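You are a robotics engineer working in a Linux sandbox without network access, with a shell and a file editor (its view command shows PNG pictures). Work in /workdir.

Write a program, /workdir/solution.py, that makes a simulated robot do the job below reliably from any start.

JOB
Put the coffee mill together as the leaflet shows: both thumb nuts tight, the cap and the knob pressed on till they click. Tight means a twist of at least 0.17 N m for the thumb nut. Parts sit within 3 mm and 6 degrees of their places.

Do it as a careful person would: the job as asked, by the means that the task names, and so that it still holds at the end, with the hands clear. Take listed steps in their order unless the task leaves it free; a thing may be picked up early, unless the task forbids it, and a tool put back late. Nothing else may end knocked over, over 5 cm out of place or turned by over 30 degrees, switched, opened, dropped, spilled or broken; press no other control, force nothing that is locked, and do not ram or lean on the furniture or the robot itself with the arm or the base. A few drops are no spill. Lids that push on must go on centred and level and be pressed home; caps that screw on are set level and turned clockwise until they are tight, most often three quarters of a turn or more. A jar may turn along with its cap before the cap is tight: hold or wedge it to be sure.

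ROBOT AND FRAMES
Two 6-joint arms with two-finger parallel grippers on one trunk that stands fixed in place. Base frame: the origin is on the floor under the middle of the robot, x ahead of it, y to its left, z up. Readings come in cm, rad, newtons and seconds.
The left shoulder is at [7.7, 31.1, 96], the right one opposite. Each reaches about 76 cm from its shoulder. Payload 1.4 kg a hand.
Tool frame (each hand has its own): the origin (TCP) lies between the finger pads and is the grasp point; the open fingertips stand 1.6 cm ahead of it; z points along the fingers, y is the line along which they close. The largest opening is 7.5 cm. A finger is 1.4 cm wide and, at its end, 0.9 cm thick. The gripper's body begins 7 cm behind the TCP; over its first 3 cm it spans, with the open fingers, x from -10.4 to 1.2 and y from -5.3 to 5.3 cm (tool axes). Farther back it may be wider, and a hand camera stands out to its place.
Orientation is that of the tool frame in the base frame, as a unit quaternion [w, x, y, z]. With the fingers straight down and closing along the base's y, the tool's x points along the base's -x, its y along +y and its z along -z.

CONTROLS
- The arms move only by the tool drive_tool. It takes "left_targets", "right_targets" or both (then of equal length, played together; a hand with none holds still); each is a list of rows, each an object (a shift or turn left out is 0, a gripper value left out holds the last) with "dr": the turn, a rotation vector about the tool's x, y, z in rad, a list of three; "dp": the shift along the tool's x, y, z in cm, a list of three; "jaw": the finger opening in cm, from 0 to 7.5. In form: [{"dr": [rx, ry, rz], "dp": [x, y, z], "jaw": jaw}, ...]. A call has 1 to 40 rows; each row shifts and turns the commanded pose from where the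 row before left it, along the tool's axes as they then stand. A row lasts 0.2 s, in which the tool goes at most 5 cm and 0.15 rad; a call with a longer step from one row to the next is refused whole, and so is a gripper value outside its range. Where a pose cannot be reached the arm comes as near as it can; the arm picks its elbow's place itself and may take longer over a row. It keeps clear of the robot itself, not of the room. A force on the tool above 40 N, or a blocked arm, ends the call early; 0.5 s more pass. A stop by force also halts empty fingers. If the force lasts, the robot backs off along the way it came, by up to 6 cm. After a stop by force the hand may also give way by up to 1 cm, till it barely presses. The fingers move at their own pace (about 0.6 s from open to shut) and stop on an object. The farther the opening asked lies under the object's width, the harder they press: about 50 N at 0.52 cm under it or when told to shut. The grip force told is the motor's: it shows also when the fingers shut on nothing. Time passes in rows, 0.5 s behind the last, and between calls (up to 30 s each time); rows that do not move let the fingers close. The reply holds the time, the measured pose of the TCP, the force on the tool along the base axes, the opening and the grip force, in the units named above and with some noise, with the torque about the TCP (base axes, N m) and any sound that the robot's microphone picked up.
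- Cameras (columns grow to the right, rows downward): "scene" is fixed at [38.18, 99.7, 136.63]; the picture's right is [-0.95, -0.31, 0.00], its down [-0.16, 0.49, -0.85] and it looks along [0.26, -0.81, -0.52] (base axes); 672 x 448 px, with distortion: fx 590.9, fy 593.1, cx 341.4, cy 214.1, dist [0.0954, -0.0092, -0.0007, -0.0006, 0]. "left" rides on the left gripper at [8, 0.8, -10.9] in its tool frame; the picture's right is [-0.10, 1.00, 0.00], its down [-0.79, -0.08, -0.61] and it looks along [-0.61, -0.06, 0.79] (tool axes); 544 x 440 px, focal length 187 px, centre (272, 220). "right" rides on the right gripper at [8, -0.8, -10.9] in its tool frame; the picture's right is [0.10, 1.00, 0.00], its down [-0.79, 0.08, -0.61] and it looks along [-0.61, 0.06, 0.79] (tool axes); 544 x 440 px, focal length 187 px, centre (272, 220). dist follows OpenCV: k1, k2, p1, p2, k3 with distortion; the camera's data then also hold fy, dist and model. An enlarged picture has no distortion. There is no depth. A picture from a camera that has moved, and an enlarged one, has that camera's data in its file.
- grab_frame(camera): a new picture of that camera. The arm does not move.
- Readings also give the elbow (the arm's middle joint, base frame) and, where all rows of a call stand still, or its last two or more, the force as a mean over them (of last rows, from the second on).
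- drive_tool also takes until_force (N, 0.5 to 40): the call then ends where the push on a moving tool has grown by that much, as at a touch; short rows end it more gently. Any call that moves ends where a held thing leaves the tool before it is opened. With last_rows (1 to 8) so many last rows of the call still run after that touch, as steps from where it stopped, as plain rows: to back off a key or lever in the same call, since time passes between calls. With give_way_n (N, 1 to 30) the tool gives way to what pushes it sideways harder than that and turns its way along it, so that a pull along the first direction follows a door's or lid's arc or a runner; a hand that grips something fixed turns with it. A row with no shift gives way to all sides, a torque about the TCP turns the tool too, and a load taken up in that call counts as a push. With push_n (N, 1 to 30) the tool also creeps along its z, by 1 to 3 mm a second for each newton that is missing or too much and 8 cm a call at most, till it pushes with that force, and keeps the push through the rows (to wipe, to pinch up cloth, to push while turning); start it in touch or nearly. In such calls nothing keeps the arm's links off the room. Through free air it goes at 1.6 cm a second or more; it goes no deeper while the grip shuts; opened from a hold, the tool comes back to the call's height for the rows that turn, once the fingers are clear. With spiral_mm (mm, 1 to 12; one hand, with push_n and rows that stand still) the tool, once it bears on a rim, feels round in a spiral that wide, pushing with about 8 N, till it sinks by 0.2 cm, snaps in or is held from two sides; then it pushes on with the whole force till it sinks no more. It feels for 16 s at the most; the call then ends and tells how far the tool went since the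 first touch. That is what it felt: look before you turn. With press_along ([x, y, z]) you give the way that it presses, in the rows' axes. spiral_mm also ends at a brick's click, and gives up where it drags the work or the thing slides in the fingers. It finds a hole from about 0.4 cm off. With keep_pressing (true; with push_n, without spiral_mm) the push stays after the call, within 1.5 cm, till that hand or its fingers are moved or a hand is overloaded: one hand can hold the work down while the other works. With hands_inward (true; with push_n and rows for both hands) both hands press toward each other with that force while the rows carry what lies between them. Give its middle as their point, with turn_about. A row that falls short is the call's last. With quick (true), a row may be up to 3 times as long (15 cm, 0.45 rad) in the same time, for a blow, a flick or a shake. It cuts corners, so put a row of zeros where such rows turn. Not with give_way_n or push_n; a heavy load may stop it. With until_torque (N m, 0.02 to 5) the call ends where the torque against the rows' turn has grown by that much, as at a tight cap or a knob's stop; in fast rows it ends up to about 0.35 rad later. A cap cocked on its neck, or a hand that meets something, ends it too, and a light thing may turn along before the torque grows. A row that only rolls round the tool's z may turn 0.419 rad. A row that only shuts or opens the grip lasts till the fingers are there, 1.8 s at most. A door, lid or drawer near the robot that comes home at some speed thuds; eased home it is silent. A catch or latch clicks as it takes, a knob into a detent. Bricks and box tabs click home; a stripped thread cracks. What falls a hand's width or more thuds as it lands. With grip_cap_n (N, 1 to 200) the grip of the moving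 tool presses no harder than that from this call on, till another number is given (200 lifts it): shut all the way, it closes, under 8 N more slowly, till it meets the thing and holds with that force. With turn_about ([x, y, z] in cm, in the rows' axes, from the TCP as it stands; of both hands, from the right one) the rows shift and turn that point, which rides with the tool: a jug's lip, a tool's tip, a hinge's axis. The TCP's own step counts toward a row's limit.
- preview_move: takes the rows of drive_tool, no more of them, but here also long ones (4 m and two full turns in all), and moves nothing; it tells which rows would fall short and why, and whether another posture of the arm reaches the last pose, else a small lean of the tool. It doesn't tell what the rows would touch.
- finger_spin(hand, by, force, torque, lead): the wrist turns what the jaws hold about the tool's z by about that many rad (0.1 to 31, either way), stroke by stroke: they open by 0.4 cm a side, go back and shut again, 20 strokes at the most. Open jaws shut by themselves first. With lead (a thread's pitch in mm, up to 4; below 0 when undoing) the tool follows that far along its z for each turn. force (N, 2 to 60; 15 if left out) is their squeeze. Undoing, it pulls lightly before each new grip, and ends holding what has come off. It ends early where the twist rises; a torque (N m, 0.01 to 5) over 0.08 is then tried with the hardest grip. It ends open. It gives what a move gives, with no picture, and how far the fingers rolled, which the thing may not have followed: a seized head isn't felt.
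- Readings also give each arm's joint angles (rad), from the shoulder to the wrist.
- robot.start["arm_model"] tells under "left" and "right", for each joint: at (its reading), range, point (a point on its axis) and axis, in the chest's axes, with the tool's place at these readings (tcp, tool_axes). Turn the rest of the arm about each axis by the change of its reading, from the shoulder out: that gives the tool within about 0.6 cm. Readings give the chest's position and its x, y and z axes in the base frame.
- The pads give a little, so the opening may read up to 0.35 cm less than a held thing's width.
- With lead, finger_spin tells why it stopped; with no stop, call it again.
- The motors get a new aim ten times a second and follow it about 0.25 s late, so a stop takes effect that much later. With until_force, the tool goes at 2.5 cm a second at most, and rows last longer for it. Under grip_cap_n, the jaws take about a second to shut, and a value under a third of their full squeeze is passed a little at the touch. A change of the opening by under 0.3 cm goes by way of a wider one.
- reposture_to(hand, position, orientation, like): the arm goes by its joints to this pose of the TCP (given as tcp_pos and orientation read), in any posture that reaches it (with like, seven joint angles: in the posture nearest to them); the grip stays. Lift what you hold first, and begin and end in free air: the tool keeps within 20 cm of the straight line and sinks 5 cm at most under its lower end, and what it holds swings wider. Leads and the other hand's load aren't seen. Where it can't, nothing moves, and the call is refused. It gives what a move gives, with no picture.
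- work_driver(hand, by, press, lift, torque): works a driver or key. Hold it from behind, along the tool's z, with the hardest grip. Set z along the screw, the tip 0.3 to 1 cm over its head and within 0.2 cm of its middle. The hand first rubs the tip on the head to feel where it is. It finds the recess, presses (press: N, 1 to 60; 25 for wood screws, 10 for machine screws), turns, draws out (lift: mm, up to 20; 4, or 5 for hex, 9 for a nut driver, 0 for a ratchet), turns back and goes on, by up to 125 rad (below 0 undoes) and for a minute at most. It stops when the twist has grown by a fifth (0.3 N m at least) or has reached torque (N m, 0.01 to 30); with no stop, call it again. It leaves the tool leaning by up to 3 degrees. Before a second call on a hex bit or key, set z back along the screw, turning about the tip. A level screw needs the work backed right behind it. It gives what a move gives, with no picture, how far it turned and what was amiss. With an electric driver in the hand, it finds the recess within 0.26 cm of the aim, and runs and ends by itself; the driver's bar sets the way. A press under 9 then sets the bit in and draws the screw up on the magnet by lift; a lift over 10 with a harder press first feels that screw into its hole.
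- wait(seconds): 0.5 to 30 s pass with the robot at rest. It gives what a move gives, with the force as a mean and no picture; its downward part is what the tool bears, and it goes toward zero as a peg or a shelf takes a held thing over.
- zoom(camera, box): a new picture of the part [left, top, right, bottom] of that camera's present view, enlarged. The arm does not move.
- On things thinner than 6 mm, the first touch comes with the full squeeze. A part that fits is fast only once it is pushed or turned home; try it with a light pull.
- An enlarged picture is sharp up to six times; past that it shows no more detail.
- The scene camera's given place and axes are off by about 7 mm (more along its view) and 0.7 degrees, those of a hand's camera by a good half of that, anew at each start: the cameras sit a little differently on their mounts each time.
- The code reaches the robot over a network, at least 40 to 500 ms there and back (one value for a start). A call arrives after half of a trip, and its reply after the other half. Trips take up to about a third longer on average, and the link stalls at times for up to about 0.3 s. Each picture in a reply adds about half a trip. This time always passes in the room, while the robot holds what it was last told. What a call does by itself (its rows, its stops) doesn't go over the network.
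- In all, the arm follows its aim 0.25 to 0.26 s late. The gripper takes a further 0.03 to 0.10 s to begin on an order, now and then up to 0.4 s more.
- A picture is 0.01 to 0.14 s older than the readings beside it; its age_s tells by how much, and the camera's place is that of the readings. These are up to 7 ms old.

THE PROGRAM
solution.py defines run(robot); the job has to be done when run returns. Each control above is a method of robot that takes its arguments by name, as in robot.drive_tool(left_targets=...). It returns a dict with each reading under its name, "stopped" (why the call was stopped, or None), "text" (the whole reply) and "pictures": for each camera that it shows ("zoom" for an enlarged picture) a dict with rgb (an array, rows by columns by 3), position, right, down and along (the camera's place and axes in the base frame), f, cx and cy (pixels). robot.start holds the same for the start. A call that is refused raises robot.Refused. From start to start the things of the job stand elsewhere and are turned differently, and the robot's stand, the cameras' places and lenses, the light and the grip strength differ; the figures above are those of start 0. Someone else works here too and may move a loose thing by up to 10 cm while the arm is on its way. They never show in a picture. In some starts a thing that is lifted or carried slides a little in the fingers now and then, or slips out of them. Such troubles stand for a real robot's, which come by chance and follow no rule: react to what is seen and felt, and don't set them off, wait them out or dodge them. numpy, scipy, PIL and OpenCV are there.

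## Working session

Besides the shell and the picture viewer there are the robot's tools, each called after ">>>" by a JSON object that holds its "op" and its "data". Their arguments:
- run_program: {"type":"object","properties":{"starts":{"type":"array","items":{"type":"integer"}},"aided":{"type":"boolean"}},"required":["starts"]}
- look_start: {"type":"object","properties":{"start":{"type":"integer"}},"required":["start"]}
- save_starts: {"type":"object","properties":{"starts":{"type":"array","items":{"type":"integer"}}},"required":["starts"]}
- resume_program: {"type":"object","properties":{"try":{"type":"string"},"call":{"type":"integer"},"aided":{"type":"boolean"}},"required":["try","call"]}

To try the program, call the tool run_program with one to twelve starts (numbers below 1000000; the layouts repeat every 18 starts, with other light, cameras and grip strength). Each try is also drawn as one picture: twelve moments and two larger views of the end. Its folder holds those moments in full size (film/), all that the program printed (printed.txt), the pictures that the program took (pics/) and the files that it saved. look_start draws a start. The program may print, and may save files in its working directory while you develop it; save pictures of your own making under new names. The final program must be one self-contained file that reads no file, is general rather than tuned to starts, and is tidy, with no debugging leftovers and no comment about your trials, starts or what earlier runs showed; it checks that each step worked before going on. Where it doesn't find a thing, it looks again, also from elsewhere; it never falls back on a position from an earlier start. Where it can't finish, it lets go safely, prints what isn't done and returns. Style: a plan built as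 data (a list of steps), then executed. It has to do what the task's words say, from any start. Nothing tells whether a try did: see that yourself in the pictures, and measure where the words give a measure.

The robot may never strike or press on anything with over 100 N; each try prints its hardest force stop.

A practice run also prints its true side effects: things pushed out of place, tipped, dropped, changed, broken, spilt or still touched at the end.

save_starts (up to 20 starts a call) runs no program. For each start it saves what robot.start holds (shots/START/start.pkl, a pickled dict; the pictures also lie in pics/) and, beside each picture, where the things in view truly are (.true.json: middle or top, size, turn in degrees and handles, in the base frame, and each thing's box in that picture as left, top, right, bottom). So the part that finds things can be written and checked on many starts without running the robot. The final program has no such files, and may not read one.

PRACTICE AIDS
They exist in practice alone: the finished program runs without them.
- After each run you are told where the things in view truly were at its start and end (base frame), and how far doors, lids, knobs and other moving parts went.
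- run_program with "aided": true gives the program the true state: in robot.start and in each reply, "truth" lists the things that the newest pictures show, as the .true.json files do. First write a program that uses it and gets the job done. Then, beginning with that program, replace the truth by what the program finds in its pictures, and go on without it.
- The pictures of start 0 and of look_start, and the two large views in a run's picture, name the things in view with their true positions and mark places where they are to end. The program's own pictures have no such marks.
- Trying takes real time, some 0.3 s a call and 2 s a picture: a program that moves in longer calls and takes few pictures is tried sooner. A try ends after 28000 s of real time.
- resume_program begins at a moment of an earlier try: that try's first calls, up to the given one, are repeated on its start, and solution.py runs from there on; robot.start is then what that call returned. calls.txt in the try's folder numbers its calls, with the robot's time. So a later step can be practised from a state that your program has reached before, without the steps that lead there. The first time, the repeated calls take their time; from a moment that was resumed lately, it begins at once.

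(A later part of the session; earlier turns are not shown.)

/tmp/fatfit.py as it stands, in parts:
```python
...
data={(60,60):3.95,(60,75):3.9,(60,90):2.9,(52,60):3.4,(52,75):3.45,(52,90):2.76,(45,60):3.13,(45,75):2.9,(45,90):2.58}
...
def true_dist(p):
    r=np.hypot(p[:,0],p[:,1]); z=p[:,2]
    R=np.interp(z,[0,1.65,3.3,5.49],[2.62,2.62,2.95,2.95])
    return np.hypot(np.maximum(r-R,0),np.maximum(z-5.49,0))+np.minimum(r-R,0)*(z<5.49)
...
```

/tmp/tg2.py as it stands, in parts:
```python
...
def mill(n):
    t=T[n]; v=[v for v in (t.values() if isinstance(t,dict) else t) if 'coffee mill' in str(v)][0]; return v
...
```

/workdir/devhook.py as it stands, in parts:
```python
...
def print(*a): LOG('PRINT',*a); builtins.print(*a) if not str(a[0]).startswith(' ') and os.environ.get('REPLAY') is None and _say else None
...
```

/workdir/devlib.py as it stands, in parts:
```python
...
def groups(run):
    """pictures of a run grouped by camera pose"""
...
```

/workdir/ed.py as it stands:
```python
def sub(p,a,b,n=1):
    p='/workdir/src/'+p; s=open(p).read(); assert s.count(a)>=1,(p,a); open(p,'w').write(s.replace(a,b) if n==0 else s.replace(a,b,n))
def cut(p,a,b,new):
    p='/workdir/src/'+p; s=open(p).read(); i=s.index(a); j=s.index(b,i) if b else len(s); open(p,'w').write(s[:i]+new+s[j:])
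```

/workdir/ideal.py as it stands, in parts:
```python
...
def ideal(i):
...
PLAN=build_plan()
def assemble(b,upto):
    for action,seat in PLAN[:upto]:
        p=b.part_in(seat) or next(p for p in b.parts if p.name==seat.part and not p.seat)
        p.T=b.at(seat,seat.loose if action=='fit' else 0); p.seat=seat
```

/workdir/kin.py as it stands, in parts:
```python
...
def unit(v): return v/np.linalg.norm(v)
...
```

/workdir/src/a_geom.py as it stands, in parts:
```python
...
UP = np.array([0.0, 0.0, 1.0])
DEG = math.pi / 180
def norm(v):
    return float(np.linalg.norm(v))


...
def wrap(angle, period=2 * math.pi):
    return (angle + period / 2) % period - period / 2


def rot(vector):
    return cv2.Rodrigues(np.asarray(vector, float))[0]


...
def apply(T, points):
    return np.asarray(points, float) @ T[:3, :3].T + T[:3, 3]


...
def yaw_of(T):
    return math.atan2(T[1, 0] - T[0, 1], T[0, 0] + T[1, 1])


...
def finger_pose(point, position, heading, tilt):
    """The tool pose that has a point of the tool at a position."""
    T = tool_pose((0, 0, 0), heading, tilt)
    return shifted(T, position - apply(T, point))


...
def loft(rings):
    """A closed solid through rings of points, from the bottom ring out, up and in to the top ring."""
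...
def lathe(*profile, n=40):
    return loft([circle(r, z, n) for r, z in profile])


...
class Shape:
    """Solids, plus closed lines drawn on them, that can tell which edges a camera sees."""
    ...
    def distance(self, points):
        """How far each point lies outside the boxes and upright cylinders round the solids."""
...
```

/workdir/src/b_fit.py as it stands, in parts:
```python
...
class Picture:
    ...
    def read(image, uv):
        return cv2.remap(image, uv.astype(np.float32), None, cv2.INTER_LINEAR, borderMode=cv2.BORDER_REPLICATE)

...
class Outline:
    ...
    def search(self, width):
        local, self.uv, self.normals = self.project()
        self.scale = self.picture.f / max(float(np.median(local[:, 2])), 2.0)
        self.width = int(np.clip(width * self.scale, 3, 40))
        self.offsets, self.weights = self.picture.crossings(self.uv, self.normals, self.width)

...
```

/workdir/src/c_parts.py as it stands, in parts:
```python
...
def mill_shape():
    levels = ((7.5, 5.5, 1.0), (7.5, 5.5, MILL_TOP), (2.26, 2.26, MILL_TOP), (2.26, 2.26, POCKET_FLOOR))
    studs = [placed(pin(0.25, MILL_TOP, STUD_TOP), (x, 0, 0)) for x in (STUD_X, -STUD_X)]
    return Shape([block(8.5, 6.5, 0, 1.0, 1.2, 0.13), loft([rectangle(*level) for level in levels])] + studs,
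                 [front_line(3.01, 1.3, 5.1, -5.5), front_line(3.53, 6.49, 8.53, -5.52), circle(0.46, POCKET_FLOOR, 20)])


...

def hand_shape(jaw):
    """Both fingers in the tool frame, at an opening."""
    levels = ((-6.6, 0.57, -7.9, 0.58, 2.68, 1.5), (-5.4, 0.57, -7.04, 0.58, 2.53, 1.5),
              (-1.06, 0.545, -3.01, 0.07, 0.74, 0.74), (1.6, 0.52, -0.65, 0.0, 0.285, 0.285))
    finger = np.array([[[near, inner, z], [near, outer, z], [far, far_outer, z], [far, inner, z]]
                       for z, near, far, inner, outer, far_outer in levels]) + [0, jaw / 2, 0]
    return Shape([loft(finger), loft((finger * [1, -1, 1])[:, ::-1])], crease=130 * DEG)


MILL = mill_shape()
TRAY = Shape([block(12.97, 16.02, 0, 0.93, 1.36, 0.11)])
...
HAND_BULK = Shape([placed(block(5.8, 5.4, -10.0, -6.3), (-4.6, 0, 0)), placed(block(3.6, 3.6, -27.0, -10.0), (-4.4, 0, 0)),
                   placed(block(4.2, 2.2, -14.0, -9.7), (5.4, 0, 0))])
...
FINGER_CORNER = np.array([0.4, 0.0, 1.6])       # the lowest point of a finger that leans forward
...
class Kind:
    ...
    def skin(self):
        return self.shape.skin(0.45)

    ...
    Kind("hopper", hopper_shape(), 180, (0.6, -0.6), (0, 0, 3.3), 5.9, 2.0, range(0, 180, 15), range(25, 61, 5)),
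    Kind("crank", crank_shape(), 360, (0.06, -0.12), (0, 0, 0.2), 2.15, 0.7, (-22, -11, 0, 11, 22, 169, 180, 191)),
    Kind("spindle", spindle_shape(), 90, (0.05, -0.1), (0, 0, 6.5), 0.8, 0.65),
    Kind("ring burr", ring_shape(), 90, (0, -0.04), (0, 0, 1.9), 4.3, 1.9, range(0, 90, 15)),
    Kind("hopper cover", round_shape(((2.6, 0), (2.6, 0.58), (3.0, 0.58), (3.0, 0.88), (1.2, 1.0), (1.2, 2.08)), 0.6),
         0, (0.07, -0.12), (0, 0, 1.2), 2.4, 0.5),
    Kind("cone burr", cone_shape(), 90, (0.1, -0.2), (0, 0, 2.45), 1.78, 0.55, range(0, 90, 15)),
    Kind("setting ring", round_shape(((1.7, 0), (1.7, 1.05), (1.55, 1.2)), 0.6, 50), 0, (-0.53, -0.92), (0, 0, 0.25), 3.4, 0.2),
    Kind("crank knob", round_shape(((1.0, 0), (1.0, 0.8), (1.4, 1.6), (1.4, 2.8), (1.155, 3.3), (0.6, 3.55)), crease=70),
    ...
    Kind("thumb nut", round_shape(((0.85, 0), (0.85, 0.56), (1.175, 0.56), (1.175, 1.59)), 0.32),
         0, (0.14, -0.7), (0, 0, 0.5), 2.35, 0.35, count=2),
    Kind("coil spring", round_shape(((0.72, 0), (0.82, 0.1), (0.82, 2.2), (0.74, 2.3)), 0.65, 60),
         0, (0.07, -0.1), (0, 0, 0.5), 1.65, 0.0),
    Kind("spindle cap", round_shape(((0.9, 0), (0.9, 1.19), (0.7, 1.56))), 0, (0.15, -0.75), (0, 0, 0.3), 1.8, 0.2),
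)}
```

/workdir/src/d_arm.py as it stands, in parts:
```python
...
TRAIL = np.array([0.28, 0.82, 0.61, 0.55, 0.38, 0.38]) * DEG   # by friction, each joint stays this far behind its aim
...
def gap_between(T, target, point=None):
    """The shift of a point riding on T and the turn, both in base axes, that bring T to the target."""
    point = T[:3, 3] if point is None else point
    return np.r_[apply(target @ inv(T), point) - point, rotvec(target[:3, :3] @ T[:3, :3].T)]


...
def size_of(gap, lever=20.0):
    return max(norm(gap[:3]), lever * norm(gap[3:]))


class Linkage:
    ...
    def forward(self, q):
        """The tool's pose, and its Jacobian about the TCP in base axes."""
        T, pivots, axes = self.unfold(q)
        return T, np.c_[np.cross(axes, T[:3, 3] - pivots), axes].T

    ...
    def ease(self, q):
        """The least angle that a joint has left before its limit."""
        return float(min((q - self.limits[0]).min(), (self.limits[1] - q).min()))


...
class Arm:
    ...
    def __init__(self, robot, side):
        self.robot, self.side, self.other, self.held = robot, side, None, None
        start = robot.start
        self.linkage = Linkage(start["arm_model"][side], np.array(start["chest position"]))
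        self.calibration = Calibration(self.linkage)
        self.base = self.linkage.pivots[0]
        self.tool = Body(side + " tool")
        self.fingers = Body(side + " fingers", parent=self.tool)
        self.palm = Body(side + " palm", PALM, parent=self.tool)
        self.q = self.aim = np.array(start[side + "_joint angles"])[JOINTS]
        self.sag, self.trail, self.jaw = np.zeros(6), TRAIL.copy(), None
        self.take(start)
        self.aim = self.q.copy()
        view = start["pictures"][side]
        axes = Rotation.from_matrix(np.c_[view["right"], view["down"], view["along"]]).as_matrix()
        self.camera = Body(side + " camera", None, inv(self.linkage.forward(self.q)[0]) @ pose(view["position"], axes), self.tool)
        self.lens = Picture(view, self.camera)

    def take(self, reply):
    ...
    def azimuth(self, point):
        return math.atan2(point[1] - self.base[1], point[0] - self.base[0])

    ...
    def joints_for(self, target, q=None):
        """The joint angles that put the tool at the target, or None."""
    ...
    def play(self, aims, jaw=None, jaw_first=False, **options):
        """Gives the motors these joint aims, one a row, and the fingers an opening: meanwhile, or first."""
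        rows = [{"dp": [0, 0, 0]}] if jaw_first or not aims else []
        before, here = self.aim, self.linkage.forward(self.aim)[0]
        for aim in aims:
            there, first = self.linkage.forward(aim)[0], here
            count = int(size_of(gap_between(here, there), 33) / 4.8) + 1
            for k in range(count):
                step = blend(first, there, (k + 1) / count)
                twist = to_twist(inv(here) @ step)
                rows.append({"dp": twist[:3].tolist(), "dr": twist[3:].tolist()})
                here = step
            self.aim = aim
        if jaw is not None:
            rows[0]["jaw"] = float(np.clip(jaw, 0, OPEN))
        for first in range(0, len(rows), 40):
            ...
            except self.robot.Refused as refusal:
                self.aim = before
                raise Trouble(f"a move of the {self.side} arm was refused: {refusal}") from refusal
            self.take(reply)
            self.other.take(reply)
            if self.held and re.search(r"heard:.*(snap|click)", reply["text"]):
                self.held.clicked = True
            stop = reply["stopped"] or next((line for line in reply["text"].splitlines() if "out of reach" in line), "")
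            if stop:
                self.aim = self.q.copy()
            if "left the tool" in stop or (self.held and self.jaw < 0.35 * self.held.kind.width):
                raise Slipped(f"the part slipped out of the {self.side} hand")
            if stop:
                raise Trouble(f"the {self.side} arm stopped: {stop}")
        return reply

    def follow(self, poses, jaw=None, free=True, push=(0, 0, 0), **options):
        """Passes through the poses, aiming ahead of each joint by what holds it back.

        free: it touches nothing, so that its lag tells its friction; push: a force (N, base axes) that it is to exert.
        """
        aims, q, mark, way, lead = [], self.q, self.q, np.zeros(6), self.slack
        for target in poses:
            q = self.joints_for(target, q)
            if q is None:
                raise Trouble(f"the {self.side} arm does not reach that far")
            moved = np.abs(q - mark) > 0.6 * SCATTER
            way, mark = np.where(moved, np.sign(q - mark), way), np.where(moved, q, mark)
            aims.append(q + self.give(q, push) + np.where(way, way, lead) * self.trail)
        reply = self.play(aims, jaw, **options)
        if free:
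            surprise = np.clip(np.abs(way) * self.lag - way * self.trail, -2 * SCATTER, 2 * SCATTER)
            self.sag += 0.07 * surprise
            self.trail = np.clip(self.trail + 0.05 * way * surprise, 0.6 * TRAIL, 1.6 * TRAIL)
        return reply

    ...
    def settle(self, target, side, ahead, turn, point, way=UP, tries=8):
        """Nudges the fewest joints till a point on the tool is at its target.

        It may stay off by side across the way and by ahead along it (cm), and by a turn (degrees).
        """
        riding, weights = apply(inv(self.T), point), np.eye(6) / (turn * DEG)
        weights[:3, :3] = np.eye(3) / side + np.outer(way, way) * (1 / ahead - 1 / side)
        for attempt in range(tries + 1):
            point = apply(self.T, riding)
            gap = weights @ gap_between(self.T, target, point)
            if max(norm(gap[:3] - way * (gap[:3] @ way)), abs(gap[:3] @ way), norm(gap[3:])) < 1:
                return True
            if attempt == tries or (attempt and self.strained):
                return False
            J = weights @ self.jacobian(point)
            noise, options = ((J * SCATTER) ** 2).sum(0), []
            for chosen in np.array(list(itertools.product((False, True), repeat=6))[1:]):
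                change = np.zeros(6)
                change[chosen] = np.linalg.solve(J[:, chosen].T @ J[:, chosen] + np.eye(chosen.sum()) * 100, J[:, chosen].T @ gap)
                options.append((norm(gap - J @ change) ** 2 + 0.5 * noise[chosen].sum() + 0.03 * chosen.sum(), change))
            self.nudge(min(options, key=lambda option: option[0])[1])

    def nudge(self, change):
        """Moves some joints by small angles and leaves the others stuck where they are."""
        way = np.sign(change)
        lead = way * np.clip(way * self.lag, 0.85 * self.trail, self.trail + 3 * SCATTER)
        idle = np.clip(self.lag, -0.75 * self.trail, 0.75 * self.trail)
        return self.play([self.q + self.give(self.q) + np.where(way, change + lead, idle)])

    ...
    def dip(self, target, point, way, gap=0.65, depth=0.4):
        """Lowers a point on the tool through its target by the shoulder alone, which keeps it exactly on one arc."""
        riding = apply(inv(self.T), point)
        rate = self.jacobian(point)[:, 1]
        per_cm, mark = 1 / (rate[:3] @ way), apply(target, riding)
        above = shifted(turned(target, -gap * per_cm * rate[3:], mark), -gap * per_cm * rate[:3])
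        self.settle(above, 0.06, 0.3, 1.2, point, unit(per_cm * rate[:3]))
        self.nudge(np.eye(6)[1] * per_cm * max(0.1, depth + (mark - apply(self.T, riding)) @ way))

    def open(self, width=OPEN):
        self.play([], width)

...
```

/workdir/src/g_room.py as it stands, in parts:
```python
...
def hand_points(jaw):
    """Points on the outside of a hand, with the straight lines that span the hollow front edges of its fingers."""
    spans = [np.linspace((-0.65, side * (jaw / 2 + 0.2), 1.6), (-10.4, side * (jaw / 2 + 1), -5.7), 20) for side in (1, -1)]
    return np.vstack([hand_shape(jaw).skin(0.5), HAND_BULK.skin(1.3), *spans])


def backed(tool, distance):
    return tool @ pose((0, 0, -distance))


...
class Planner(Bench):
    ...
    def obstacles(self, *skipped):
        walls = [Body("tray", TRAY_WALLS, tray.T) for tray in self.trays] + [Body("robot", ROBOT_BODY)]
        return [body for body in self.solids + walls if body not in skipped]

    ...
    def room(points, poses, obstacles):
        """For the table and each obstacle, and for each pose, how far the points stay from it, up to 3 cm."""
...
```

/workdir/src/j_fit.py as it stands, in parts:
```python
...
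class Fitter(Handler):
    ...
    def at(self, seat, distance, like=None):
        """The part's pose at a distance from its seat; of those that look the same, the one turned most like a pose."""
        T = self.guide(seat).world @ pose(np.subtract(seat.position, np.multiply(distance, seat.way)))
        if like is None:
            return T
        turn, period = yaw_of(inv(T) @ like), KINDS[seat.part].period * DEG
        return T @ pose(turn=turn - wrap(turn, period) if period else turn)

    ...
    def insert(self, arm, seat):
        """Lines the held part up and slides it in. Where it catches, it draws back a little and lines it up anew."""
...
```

```bash
cd /workdir; ls runs/025_start24 runs/025_start24/film | head -40; cat runs/025_start24/printed.txt | head -20
```

```text
runs/025_start24:
calls.txt
film.png
log.txt
ov
printed.txt
solution.py
st
fit thumb nut: the part slipped out of the left hand
tighten thumb nut: the fingers came off the thumb nut
tighten thumb nut: the fingers came off the thumb nut
tighten thumb nut: the fingers came off the thumb nut
tighten thumb nut: the fingers came off the thumb nut
tighten thumb nut: the fingers came off the thumb nut
Not done: tighten thumb nut, fit thumb nut, tighten thumb nut, fit hopper cover, fit setting ring, fit crank, press_on spindle cap, press_on crank knobls: cannot access 'runs/025_start24/film': No such file or directory
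```

View /workdir/runs/025_start24/film.png

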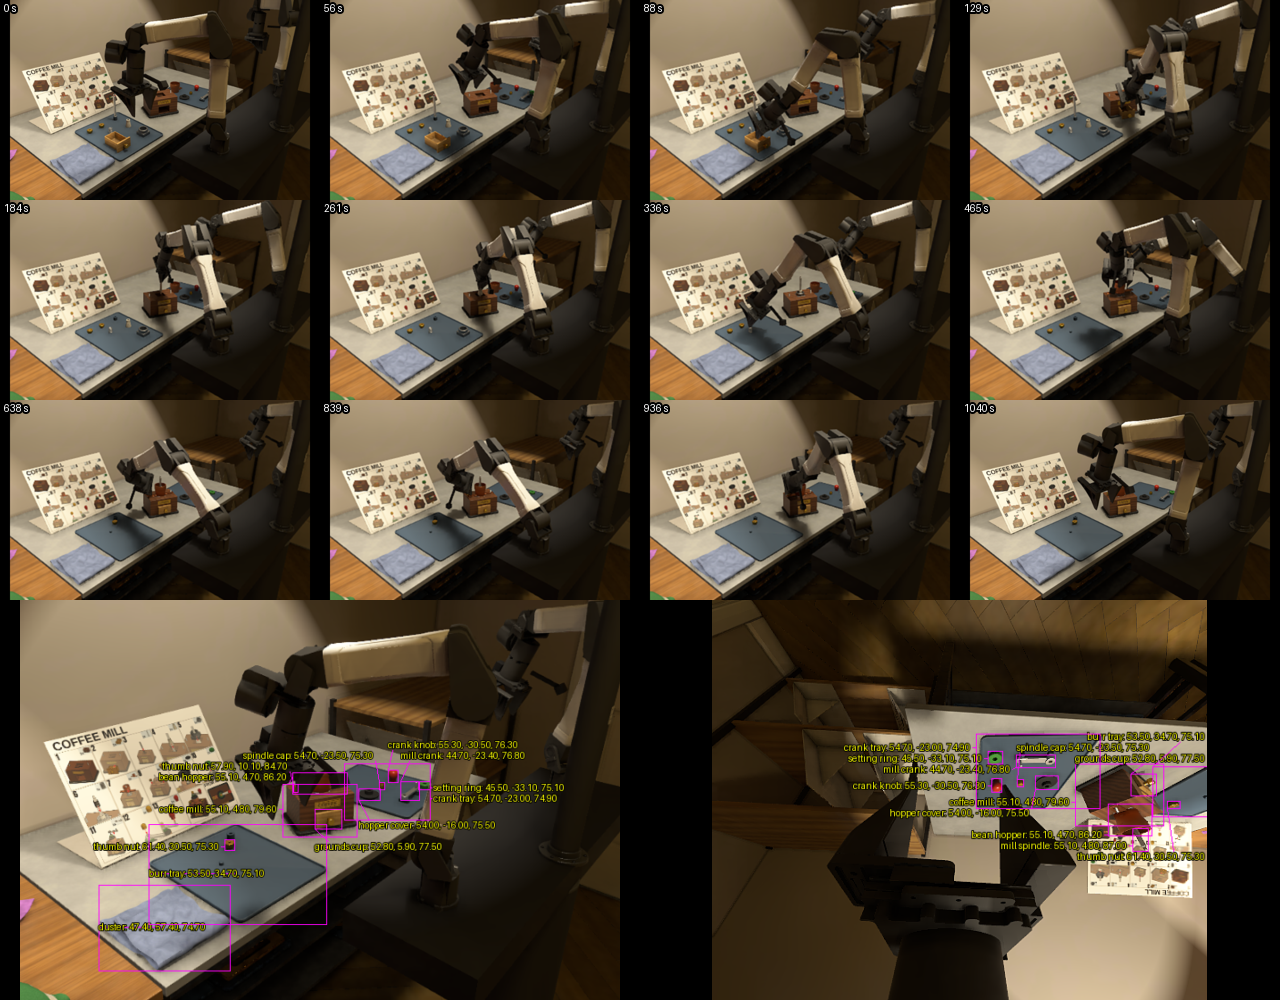

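```bash
cd /workdir; python -c "
from PIL import Image
im=Image.open('runs/025_start24/film.png'); a=im.crop((205,820,255,865)).resize((500,450),Image.BICUBIC); b=im.crop((1080,505,1130,550)).resize((500,450),Image.BICUBIC); c=im.crop((725,305,775,350)).resize((500,450),Image.BICUBIC)
o=Image.new('RGB',(1500,450)); o.paste(a,(0,0)); o.paste(b,(500,0)); o.paste(c,(1000,0)); o.save('v/a.png')"
```

```text
(no output)
```

View /workdir/v/a.png

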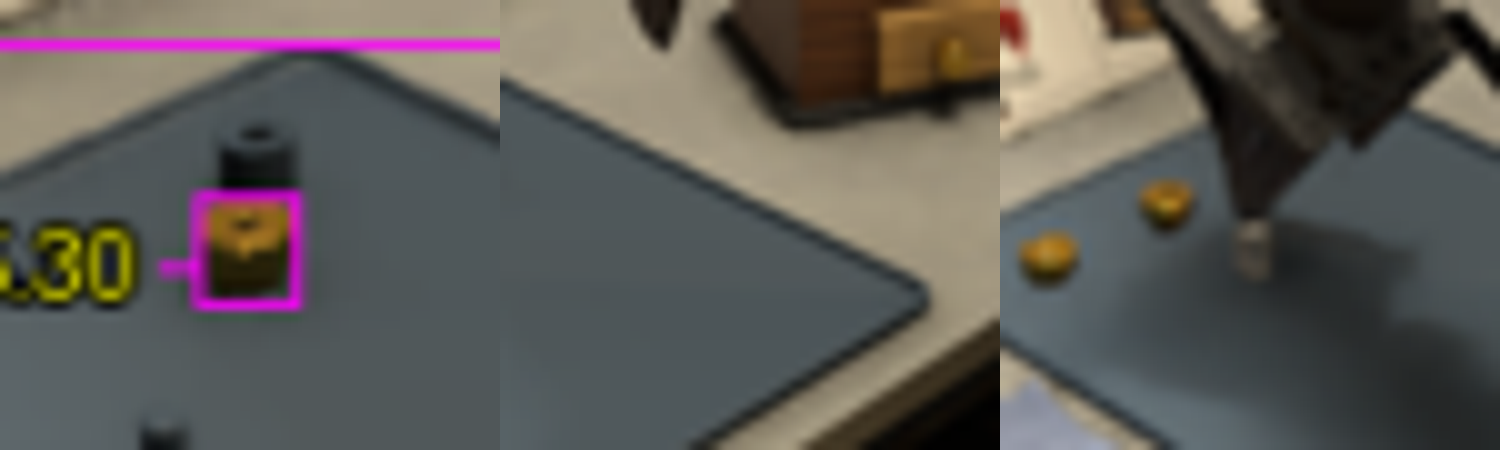

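```bash
cd /workdir; cat > /tmp/e1.py <<'E'
exec(open('/workdir/ed.py').read())
# ---- fingers
cut('c_parts.py','def hand_shape(jaw):','MILL = mill_shape()','''# Sections of a finger: z, near x, far x, inner y, outer y at the near and the far side. As it looks, and the room that it needs.
FINGER_LOOK = ((-6.6, 0.57, -7.9, 0.58, 2.68, 1.5), (-5.4, 0.57, -7.04, 0.58, 2.53, 1.5),
               (-1.06, 0.545, -3.01, 0.07, 0.74, 0.74), (1.6, 0.52, -0.65, 0.0, 0.285, 0.285))
FINGER_BULK = ((-5.7, 0.7, -10.0, 0.0, 2.6, 2.0), (1.0, 0.7, -2.0, 0.0, 1.1, 1.1), (1.6, 0.7, -0.7, 0.0, 0.9, 0.9))


def hand_shape(jaw, sections=FINGER_LOOK):
    """Both fingers in the tool frame, at an opening."""
    finger = np.array([[[near, inner, z], [near, outer, z], [far, far_outer, z], [far, inner, z]]
                       for z, near, far, inner, outer, far_outer in sections]) + [0, jaw / 2, 0]
    return Shape([loft(finger), loft((finger * [1, -1, 1])[:, ::-1])], crease=130 * DEG)


''')
cut('g_room.py','    """Points on the outside of a hand, with','def backed','''    """Points on the outside of a hand, the closer together the nearer to its fingertips."""
    fingers = hand_shape(jaw, FINGER_BULK)
    fine, coarse = fingers.skin(0.5), fingers.skin(1.0)
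    return np.vstack([fine[fine[:, 2] > -2], coarse[coarse[:, 2] <= -2], HAND_BULK.skin(1.3)])


''')
sub('c_parts.py','(0, 0, 0.2), 2.15, 0.7, (-22, -11, 0, 11, 22, 169, 180, 191))','(0, 0, 0.35), 2.15, 0.7, (-22, -11, 0, 11, 22, 169, 180, 191))')
sub('c_parts.py','(0, 0, 1.9), 4.3','(0, 0, 2.0), 4.3')
sub('c_parts.py','(0, 0, 1.2), 2.4','(0, 0, 1.35), 2.4')
sub('c_parts.py','(0, 0, 0.25), 3.4','(0, 0, 0.4), 3.4')
sub('c_parts.py','(0, 0, 0.5), 2.35','(0, 0, 0.6), 2.35')
sub('c_parts.py','(0, 0, 0.5), 1.65','(0, 0, 0.6), 1.65')
sub('c_parts.py','(0, 0, 0.3), 1.8, 0.2','(0, 0, 0.42), 1.8, 0.2')
# ---- resync
sub('d_arm.py','''        self.sag, self.trail, self.jaw = np.zeros(6), TRAIL.copy(), None
''','''        self.sag, self.trail, self.jaw = np.zeros(6), TRAIL.copy(), None
        self.run = math.inf     # the length of the shifts that the motors have summed up since they were told a pose outright
''')
sub('d_arm.py','''            count = int(size_of(gap_between(here, there), 33) / 4.8) + 1
''','''            length = size_of(gap_between(here, there), 33)
            count, self.run = int(length / 4.8) + 1, self.run + length + 0.5
''')
sub('d_arm.py','''            if stop:
                self.aim = self.q.copy()
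''','''            if stop:
                self.aim, self.run = self.q.copy(), math.inf
''')
sub('d_arm.py','''    def follow(self, poses''','''    def resync(self):
        """In free air, tells the motors their aim outright, since a long sum of shifts drifts away from it."""
        if self.run > 90 and self.linkage.ease(self.aim) > 0.1:
            T = self.linkage.forward(self.aim)[0]
            with contextlib.suppress(self.robot.Refused):
                self.take(self.robot.reposture_to(hand=self.side, position=T[:3, 3].tolist(), like=np.insert(self.aim, 2, 0).tolist(),
                                                  orientation=np.roll(Rotation.from_matrix(T[:3, :3]).as_quat(), 1).tolist()))
                self.run = 0.0

    def follow(self, poses''')
sub('d_arm.py','''        aims, q, mark, way, lead = [], self.q''','''        if free:
            self.resync()
        aims, q, mark, way, lead = [], self.q''')
sub('d_arm.py','''        """Nudges the fewest joints till a point on the tool is at its target.

        It may stay off by side across the way and by ahead along it (cm), and by a turn (degrees).
        """
''','''        """Nudges the fewest joints till a point on the tool is at its target; tells how many tolerances it is still off.

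        It may stay off by side across the way and by ahead along it (cm), and by a turn (degrees).
        """
        self.resync()
''')
sub('d_arm.py','''            if max(norm(gap[:3] - way * (gap[:3] @ way)), abs(gap[:3] @ way), norm(gap[3:])) < 1:
                return True
            if attempt == tries or (attempt and self.strained):
                return False
''','''            miss = max(norm(gap[:3] - way * (gap[:3] @ way)), abs(gap[:3] @ way), norm(gap[3:]))
            if miss < 1 or attempt == tries or (attempt and self.strained):
                return miss
''')
sub('d_arm.py','''        """Lowers a point on the tool through its target by the shoulder alone, which keeps it exactly on one arc."""
''','''        """Lowers a point on the tool through its target by the shoulder alone, which keeps it exactly on one arc.

        Tells whether it could be lined up for that.
        """
''')
sub('d_arm.py','''        self.settle(above, 0.06, 0.3, 1.2, point, unit(per_cm * rate[:3]))
        self.nudge(np.eye(6)[1] * per_cm * max(0.1, depth + (mark - apply(self.T, riding)) @ way))
''','''        if self.settle(above, 0.06, 0.3, 1.2, point, unit(per_cm * rate[:3])) > 4:
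            return False
        self.nudge(np.eye(6)[1] * per_cm * max(0.1, depth + (mark - apply(self.T, riding)) @ way))
        return True
''')
E
python /tmp/e1.py; grep -n "def __init__(self, model, chest)" -A14 src/d_arm.py; export OMP_NUM_THREADS=1; cat > /tmp/fat4.py <<'E'
exec(open('/tmp/fatfit.py').read().split('res=[]')[0])
print(len(hand_points(3.0)))
cup=Shape([lathe((2.95,0),(2.95,5.49),n=32)])
for k,v in data.items():
    T=finger_pose(FINGER_CORNER,np.array([-6,0,10.6-9.45]),k[1]*DEG,k[0]*DEG); L=hand_points(v); P=apply(T,L); print(k,v,'room',true_dist(P).min().round(2),cup.distance(P).min().round(2))
for tilt in (45,52,60):
    out=[]
    for rel in range(0,100,10):
        T=finger_pose(FINGER_CORNER,np.array([-6,0,10.6-9.45])+rot(UP*rel*DEG)@[.35,0,0],rel*DEG,tilt*DEG); out.append(cup.distance(apply(T,hand_points(3.15))).min())
    print(tilt,np.array(out))
E
python /tmp/fat4.py
```

```text
48:    def __init__(self, model, chest):
49-        self.zero = np.array(model["at"])[JOINTS]
50-        self.limits = np.array(model["range"])[JOINTS].T
51-        self.limits[0, 2] = ELBOW_STRAIGHT + 0.15
52-        self.pivots = np.array(model["point"])[JOINTS] + chest
53-        self.axes = np.array([unit(model["axis"][k]) for k in JOINTS])
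54-        self.tool = pose(np.add(model["tcp"], chest), Rotation.from_matrix(np.transpose(model["tool_axes"])).as_matrix())
55-
56-    def unfold(self, q):
57-        """The tool's pose, and the pivots and axes of the joints."""
58-        T, pivots, axes = np.eye(4), [], []
59-        for pivot, axis, angle in zip(self.pivots, self.axes, q - self.zero):
60-            pivots.append(T[:3, :3] @ pivot + T[:3, 3])
61-            axes.append(T[:3, :3] @ axis)
62-            R = rot(axis * angle)
1260
(60, 60) 3.95 room 0.19 0.19
(60, 75) 3.9 room -0.08 -0.08
(60, 90) 2.9 room 0.28 0.28
(52, 60) 3.4 room 0.09 0.09
(52, 75) 3.45 room -0.09 -0.06
(52, 90) 2.76 room 0.26 0.26
(45, 60) 3.13 room -0.13 -0.13
(45, 75) 2.9 room 0.12 0.12
(45, 90) 2.58 room 0.27 0.27
45 [ 1.53  1.21  0.87  0.46  0.03 -0.2  -0.2  -0.15  0.04 -0.06]
52 [ 1.95  1.64  1.34  0.91  0.5   0.16 -0.04 -0.06  0.08  0.02]
60 [2.26 1.96 1.68 1.23 0.81 0.47 0.25 0.16 0.13 0.13]
```

```bash
cd /workdir; export OMP_NUM_THREADS=1; cat > /tmp/str.py <<'E'
exec(open('/workdir/ideal.py').read())
cup=Shape([lathe((2.95,0),(2.95,5.49),n=32)])
for tilt in (52,60,64):
    out=[]
    for rel in range(0,100,10):
        T=finger_pose(FINGER_CORNER,np.array([-6,0,10.6-9.45])+rot(UP*rel*DEG)@[.2,0,0],rel*DEG,tilt*DEG); out.append(cup.distance(apply(T,hand_points(3.15))).min())
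    print(tilt,np.array(out))
for i in range(18):
    b=ideal(i); assemble(b,7); line=f'{i:2d} yaw {yaw_of(b.mill.T)/DEG:.0f} '
    for seat in (PLAN[7][1],PLAN[9][1]):
        place=b.at(seat,0)[:3,3]; to=math.atan2(*(b.mill.place-place)[1::-1])
        for tilt in (52,60,64):
            best=(0,'-')
            for arm in b.arms:
                run=[];q=None;B=[]
                for h in arm.azimuth(place)+np.arange(88,-89,-4)*DEG:
                    T=finger_pose(FINGER_CORNER,place+0.75*UP+rot(UP*h)@[.2,0,0],h,tilt*DEG)
                    q=arm.joints_for(T,q)
                    ok=q is not None and arm.linkage.ease(q)>0.15 and q[2]>0.9 and abs(wrap(h-to))<75*DEG and b.room(hand_points(3.15),[T],b.obstacles()).min()>0.2
                    run=run+[h] if ok else []; B=max(B,run,key=len)
                if B and B[0]-B[-1]>best[0]: best=(B[0]-B[-1],f'{arm.side[0]}{tilt}:{(B[0]-B[-1])/DEG:.0f}[{wrap(B[0]-to)/DEG:.0f},{wrap(B[-1]-to)/DEG:.0f}]')
            line+=best[1]+' '
        line+='| '
    print(line)
E
time python /tmp/str.py
```

```text
52 [ 2.1   1.78  1.49  1.05  0.64  0.29  0.05 -0.01  0.11  0.04]
60 [2.41 2.11 1.83 1.38 0.95 0.59 0.34 0.23 0.16 0.14]
64 [2.57 2.27 1.99 1.55 1.11 0.73 0.45 0.3  0.22 0.16]
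 0 yaw -89 l52:60[50,-10] l60:76[70,-6] l64:80[74,-6] | r52:56[3,-53] r60:80[7,-73] r64:80[7,-73] | 
 1 yaw -83 l52:60[53,-7] l60:76[69,-7] l64:76[73,-3] | r52:32[-23,-55] r60:60[-15,-75] r64:64[-11,-75] | 
 2 yaw -100 l52:48[52,4] l60:64[72,8] l64:64[72,8] | r52:68[12,-56] r60:92[20,-72] r64:92[20,-72] | 
 3 yaw -89 l52:60[52,-8] l60:80[72,-8] l64:76[72,-4] | r52:56[0,-56] r60:76[4,-72] r64:80[8,-72] | 
 4 yaw -81 l52:72[51,-21] l60:88[71,-17] l64:92[75,-17] | r52:48[-8,-56] r60:68[-4,-72] r64:72[0,-72] | 
 5 yaw -94 l52:56[51,-5] l60:72[71,-1] l64:72[71,-1] | r52:60[8,-52] r60:84[12,-72] r64:84[12,-72] | 
 6 yaw -117 l52:20[52,32] l60:40[72,32] l64:44[72,28] | r52:88[34,-54] r60:112[38,-74] r64:112[38,-74] | 
 7 yaw -100 l52:40[51,11] l60:60[71,11] l64:60[71,11] | r52:64[11,-53] r60:88[15,-73] r64:88[15,-73] | 
 8 yaw -98 l52:48[51,3] l60:68[71,3] l64:72[75,3] | r52:72[17,-55] r60:88[17,-71] r64:88[17,-71] | 
 9 yaw -83 l52:68[51,-17] l60:84[71,-13] l64:84[71,-13] | r52:52[-3,-55] r60:72[1,-71] r64:72[1,-71] | 
10 yaw -78 l52:68[49,-19] l60:84[69,-15] l64:88[73,-15] | r52:40[-15,-55] r60:68[-7,-75] r64:68[-7,-75] | 
11 yaw -93 l52:52[50,-2] l60:68[70,2] l64:72[74,2] | r52:56[1,-55] r60:84[9,-75] r64:84[9,-75] | 
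12 yaw -72 l52:72[50,-22] l60:88[70,-18] l64:92[74,-18] | r52:28[-27,-55] r60:52[-19,-71] r64:56[-15,-71] | 
13 yaw -90 l52:56[50,-6] l60:72[70,-2] l64:76[74,-2] | r52:56[3,-53] r60:80[7,-73] r64:84[11,-73] | 
14 yaw -91 l52:60[53,-7] l60:76[69,-7] l64:76[73,-3] | r52:60[6,-54] r60:84[10,-74] r64:84[10,-74] | 
15 yaw -80 l52:76[53,-23] l60:88[69,-19] l64:92[73,-19] | r52:48[-5,-53] r60:68[-5,-73] r64:72[-1,-73] | 
16 yaw -91 l52:56[51,-5] l60:76[71,-5] l64:76[71,-5] | r52:60[5,-55] r60:80[9,-71] r64:80[9,-71] | 
17 yaw -79 l52:60[50,-10] l60:76[70,-6] l64:80[74,-6] | r52:32[-21,-53] r60:60[-13,-73] r64:64[-9,-73] | 
real	1m0.573s
user	0m59.612s
sys	0m0.587s
```

```bash
cd /workdir; cat > /tmp/fs.py <<'E'
import re,glob,collections
D=collections.defaultdict(list); N=collections.defaultdict(list)
for f in sorted(glob.glob('runs/02[45]_*/log.txt')):
    step=None; fs=[]
    for l in list(open(f))+['=== STEP end x']:
        m=re.search(r'=== STEP (\w+) (.*)',l)
        if m:
            if fs and step[0]!='push_home': D[step[1]].append(fs[-1]); N[step[1]].append(len(fs))
            step=m.groups(); fs=[]
        m=re.search(r' feed (-?[\d.]+)',l)
        if m: fs.append(float(m[1]))
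for k,v in D.items(): print(k,sorted(v)[:5],'..',sorted(v)[len(v)//2],'..',sorted(v)[-3:],'n',len(v),'tries',sorted(N[k])[-8:])
E
python /tmp/fs.py
```

```text
grounds cup [-0.37, -0.31, -0.31, -0.29, -0.24] .. 0.11 .. [0.42, 0.86, 4.32] n 28 tries [1, 2, 7, 7, 7, 7, 7, 7]
spindle [-0.15, -0.12, -0.11, -0.09, -0.08] .. -0.06 .. [-0.0, 0.01, 0.03] n 23 tries [1, 1, 1, 1, 1, 1, 1, 3]
cone burr [-0.5, -0.17, -0.15, -0.15, -0.13] .. -0.07 .. [0.04, 0.04, 10.43] n 24 tries [1, 1, 1, 1, 1, 1, 4, 7]
ring burr [-0.23, -0.19, -0.14, -0.14, -0.13] .. -0.09 .. [-0.04, -0.04, -0.01] n 23 tries [1, 1, 1, 1, 1, 1, 2, 2]
coil spring [-0.05, -0.02, -0.01, -0.0, 0.0] .. 0.03 .. [0.1, 0.11, 6.09] n 23 tries [1, 1, 2, 2, 2, 2, 3, 3]
hopper [-0.2, -0.16, -0.16, -0.14, -0.14] .. -0.08 .. [-0.02, 0.03, 0.04] n 23 tries [1, 1, 1, 1, 1, 1, 1, 2]
thumb nut [-0.16, -0.11, -0.07, -0.07, -0.06] .. 0.0 .. [0.73, 0.74, 0.81] n 49 tries [7, 7, 7, 7, 7, 7, 7, 7]
hopper cover [-0.08, -0.06, -0.05, -0.04, -0.03] .. -0.01 .. [0.05, 0.07, 0.59] n 16 tries [1, 1, 1, 2, 2, 2, 4, 6]
setting ring [-0.12, -0.09, -0.09, -0.08, -0.07] .. -0.04 .. [0.02, 0.03, 0.04] n 15 tries [1, 1, 1, 1, 1, 1, 2, 2]
crank [-0.11, -0.1, -0.09, -0.08, -0.05] .. -0.03 .. [0.08, 0.17, 0.24] n 12 tries [1, 1, 1, 1, 1, 1, 1, 3]
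spindle cap [-0.29, -0.17, -0.16, -0.15, -0.15] .. -0.13 .. [-0.07, -0.06, 0.03] n 12 tries [1, 1, 1, 1, 1, 1, 1, 3]
crank knob [-1.23, -1.03, -0.87, -0.84, -0.84] .. -0.39 .. [-0.33, -0.33, -0.24] n 16 tries [1, 1, 1, 2, 2, 3, 4, 6]
```

```bash
cd /workdir; for f in runs/02[45]_*/log.txt; do echo "$(basename $(dirname $f)): $(grep PRINT $f | sed -E 's/^\[[0-9]+ [0-9]+s\] PRINT //' | cut -c1-62 | uniq -c | sed -E 's/ +/ /g' | tr '\n' ';')"; done | cut -c1-330
```

```text
024_start19:  1 The mill is put together.;
024_start31:  5 fit grounds cup: the grounds cup does not go in; 1 Not done: fit grounds cup, push_home grounds cup, fit spindle,;
024_start38:  1 tighten thumb nut: the thumb nut does not get tight; 1 fit hopper cover: the hopper cover is not where it was; 1 press_on spindle cap: the spindle cap is not where it was; 1 The mill is put together.;
024_start39:  1 fit thumb nut: the thumb nut does not go in; 1 The mill is put together.;
024_start41:  1 The mill is put together.;
024_start42:  2 fit thumb nut: the thumb nut does not go in; 1 tighten thumb nut: the part slipped out of the left hand;
024_start43:  1 fit cone burr: the cone burr does not go in; 1 fit crank: the right arm does not reach that far; 4 fit crank: the right hand finds no free way; 1 Not done: fit crank, press_on spindle cap, press_on crank knob;
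024_start45:  1 The mill is put together.;
024_start46:  1 fit ring burr: the ring burr is not where it was; 1 fit hopper cover: the hopper cover is 0.6 cm short of its plac; 1 The mill is put together.;
024_start47:  1 The mill is put together.;
024_start48:  1 fit cone burr: the cone burr is not where it was; 1 The mill is put together.;
024_start53:  1 fit thumb nut: the thumb nut does not go in; 1 The mill is put together.;
025_start24:  1 fit thumb nut: the part slipped out of the left hand; 5 tighten thumb nut: the fingers came off the thumb nut; 1 Not done: tighten thumb nut, fit thumb nut, tighten thumb nut,;
025_start25:  3 tighten thumb nut: the fingers came off the thumb nut; 2 tighten thumb nut: the left camera does not make out the mill ; 1 Not done: tighten thumb nut, fit thumb nut, tighten thumb nut,;
025_start31:  2 tighten thumb nut: the fingers came off the thumb nut; 5 fit thumb nut: the thumb nut does not go in; 1 Not done: fit thumb nut, tighten thumb nut, fit hopper cover, ;
025_start32:  1 The mill is put together.;
025_start42:  3 tighten thumb nut: the fingers came off the thumb nut; 4 tighten thumb nut: the right camera does not make out the mill; 1 Not done: tighten thumb nut, fit hopper cover, fit setting rin;
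025_start43:  1 fit crank: the part slipped out of the left hand; 4 fit crank: the crank is not where it was; 1 Not done: fit crank, press_on spindle cap, press_on crank knob;
025_start54:  5 tighten thumb nut: the fingers came off the thumb nut; 1 Not done: tighten thumb nut, fit thumb nut, tighten thumb nut,;
025_start55:  5 fit crank: no hand can take the crank to its place; 1 Not done: fit crank, press_on spindle cap, press_on crank knob;
025_start56:  1 fit hopper: the left arm stopped: stopped in row 3 (left hand); 1 The mill is put together.;
025_start58:  4 tighten thumb nut: the fingers came off the thumb nut; 1 fit thumb nut: the thumb nut is not to be seen in its place; 4 fit thumb nut: the thumb nut is nowhere to be seen; 1 Not done: fit thumb nut, tighten thumb nut, fit hopper cover, ;
025_start63:  5 tighten thumb nut: the fingers came off the thumb nut; 1 Not done: tighten thumb nut, fit thumb nut, tighten thumb nut,;
025_start70:  1 tighten thumb nut: the fingers came off the thumb nut; 4 press_on crank knob: the crank knob did not click; 1 press_on crank knob: the right arm stopped: stopped in row 2 (; 1 Not done: press_on crank knob;
```

```bash
cd /workdir; cat > /tmp/ns.py <<'E'
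import re,glob
for f in sorted(glob.glob('runs/02[45]_*/log.txt')):
    out=[]; step=None; fs=[]; pick=''; rel=None
    for l in list(open(f))+['=== STEP end x']:
        m=re.search(r'=== STEP (\w+) (.*)',l)
        if m:
            if fs and step==('fit','thumb nut'): out.append(f'{pick} x{x:+.0f} yaw{rel:.0f} n{len(fs)}')
            step=m.groups(); fs=[]
        m=re.search(r' feed (-?[\d.]+)',l)
        if m: fs.append(float(m[1]))
        m=re.search(r'pick thumb nut (\w+) score (\S+) tilt (\d+)',l)
        if m: pick=m[1][0]+m[3]
        m=re.search(r'sight.*part \[(.*?)\]',l)
        if m: v=list(map(float,m[1].split())); x=v[0]; rel=(v[5]-(0 if x<0 else 180)+180)%360-180
    print(f[5:16],' | '.join(out))
E
python /tmp/ns.py
```

```text
024_start19 l45 x-6 yaw30 n1 | l50 x+6 yaw-60 n2
024_start31 
024_start38 l45 x-6 yaw30 n1 | l20 x+6 yaw-165 n1
024_start39 l45 x-6 yaw30 n7 | l45 x-6 yaw30 n2 | l50 x+6 yaw-75 n1
024_start41 l45 x-6 yaw30 n5 | l20 x+6 yaw-164 n2
024_start42 l50 x-6 yaw45 n7 | l50 x-6 yaw60 n7 | l50 x-6 yaw75 n1
024_start43 l45 x-6 yaw30 n5 | l50 x+6 yaw-60 n4
024_start45 l45 x-6 yaw30 n1 | l25 x+6 yaw180 n1
024_start46 l45 x-6 yaw45 n1 | l20 x+6 yaw-150 n1
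024_start47 l45 x-6 yaw30 n1 | l20 x+6 yaw-166 n1
024_start48 l35 x-6 yaw15 n1 | l25 x+6 yaw180 n1
024_start53 l45 x-6 yaw30 n7 | l45 x-6 yaw30 n1 | l20 x+6 yaw-165 n1
025_start24 l50 x-6 yaw45 n1
025_start25 l45 x-6 yaw30 n1
025_start31 l45 x-6 yaw31 n1 | l25 x+6 yaw180 n7 | l25 x+6 yaw179 n7 | l25 x+6 yaw179 n7 | l25 x+6 yaw179 n7 | l25 x+6 yaw178 n7
025_start32 l45 x-6 yaw30 n1 | l50 x+6 yaw-61 n2
025_start42 l50 x-6 yaw45 n1 | l50 x+6 yaw-46 n2
025_start43 l40 x-6 yaw31 n1 | l50 x+6 yaw-60 n1
025_start54 l45 x-6 yaw45 n1
025_start55 l40 x-6 yaw30 n1 | l50 x+6 yaw-60 n1
025_start56 l50 x-6 yaw45 n1 | l20 x+6 yaw-149 n2
025_start58 l35 x-6 yaw15 n1 | l50 x+6 yaw-75 n1
025_start63 l45 x-6 yaw30 n1
025_start70 l45 x-6 yaw30 n1 | l50 x+6 yaw-75 n1
```

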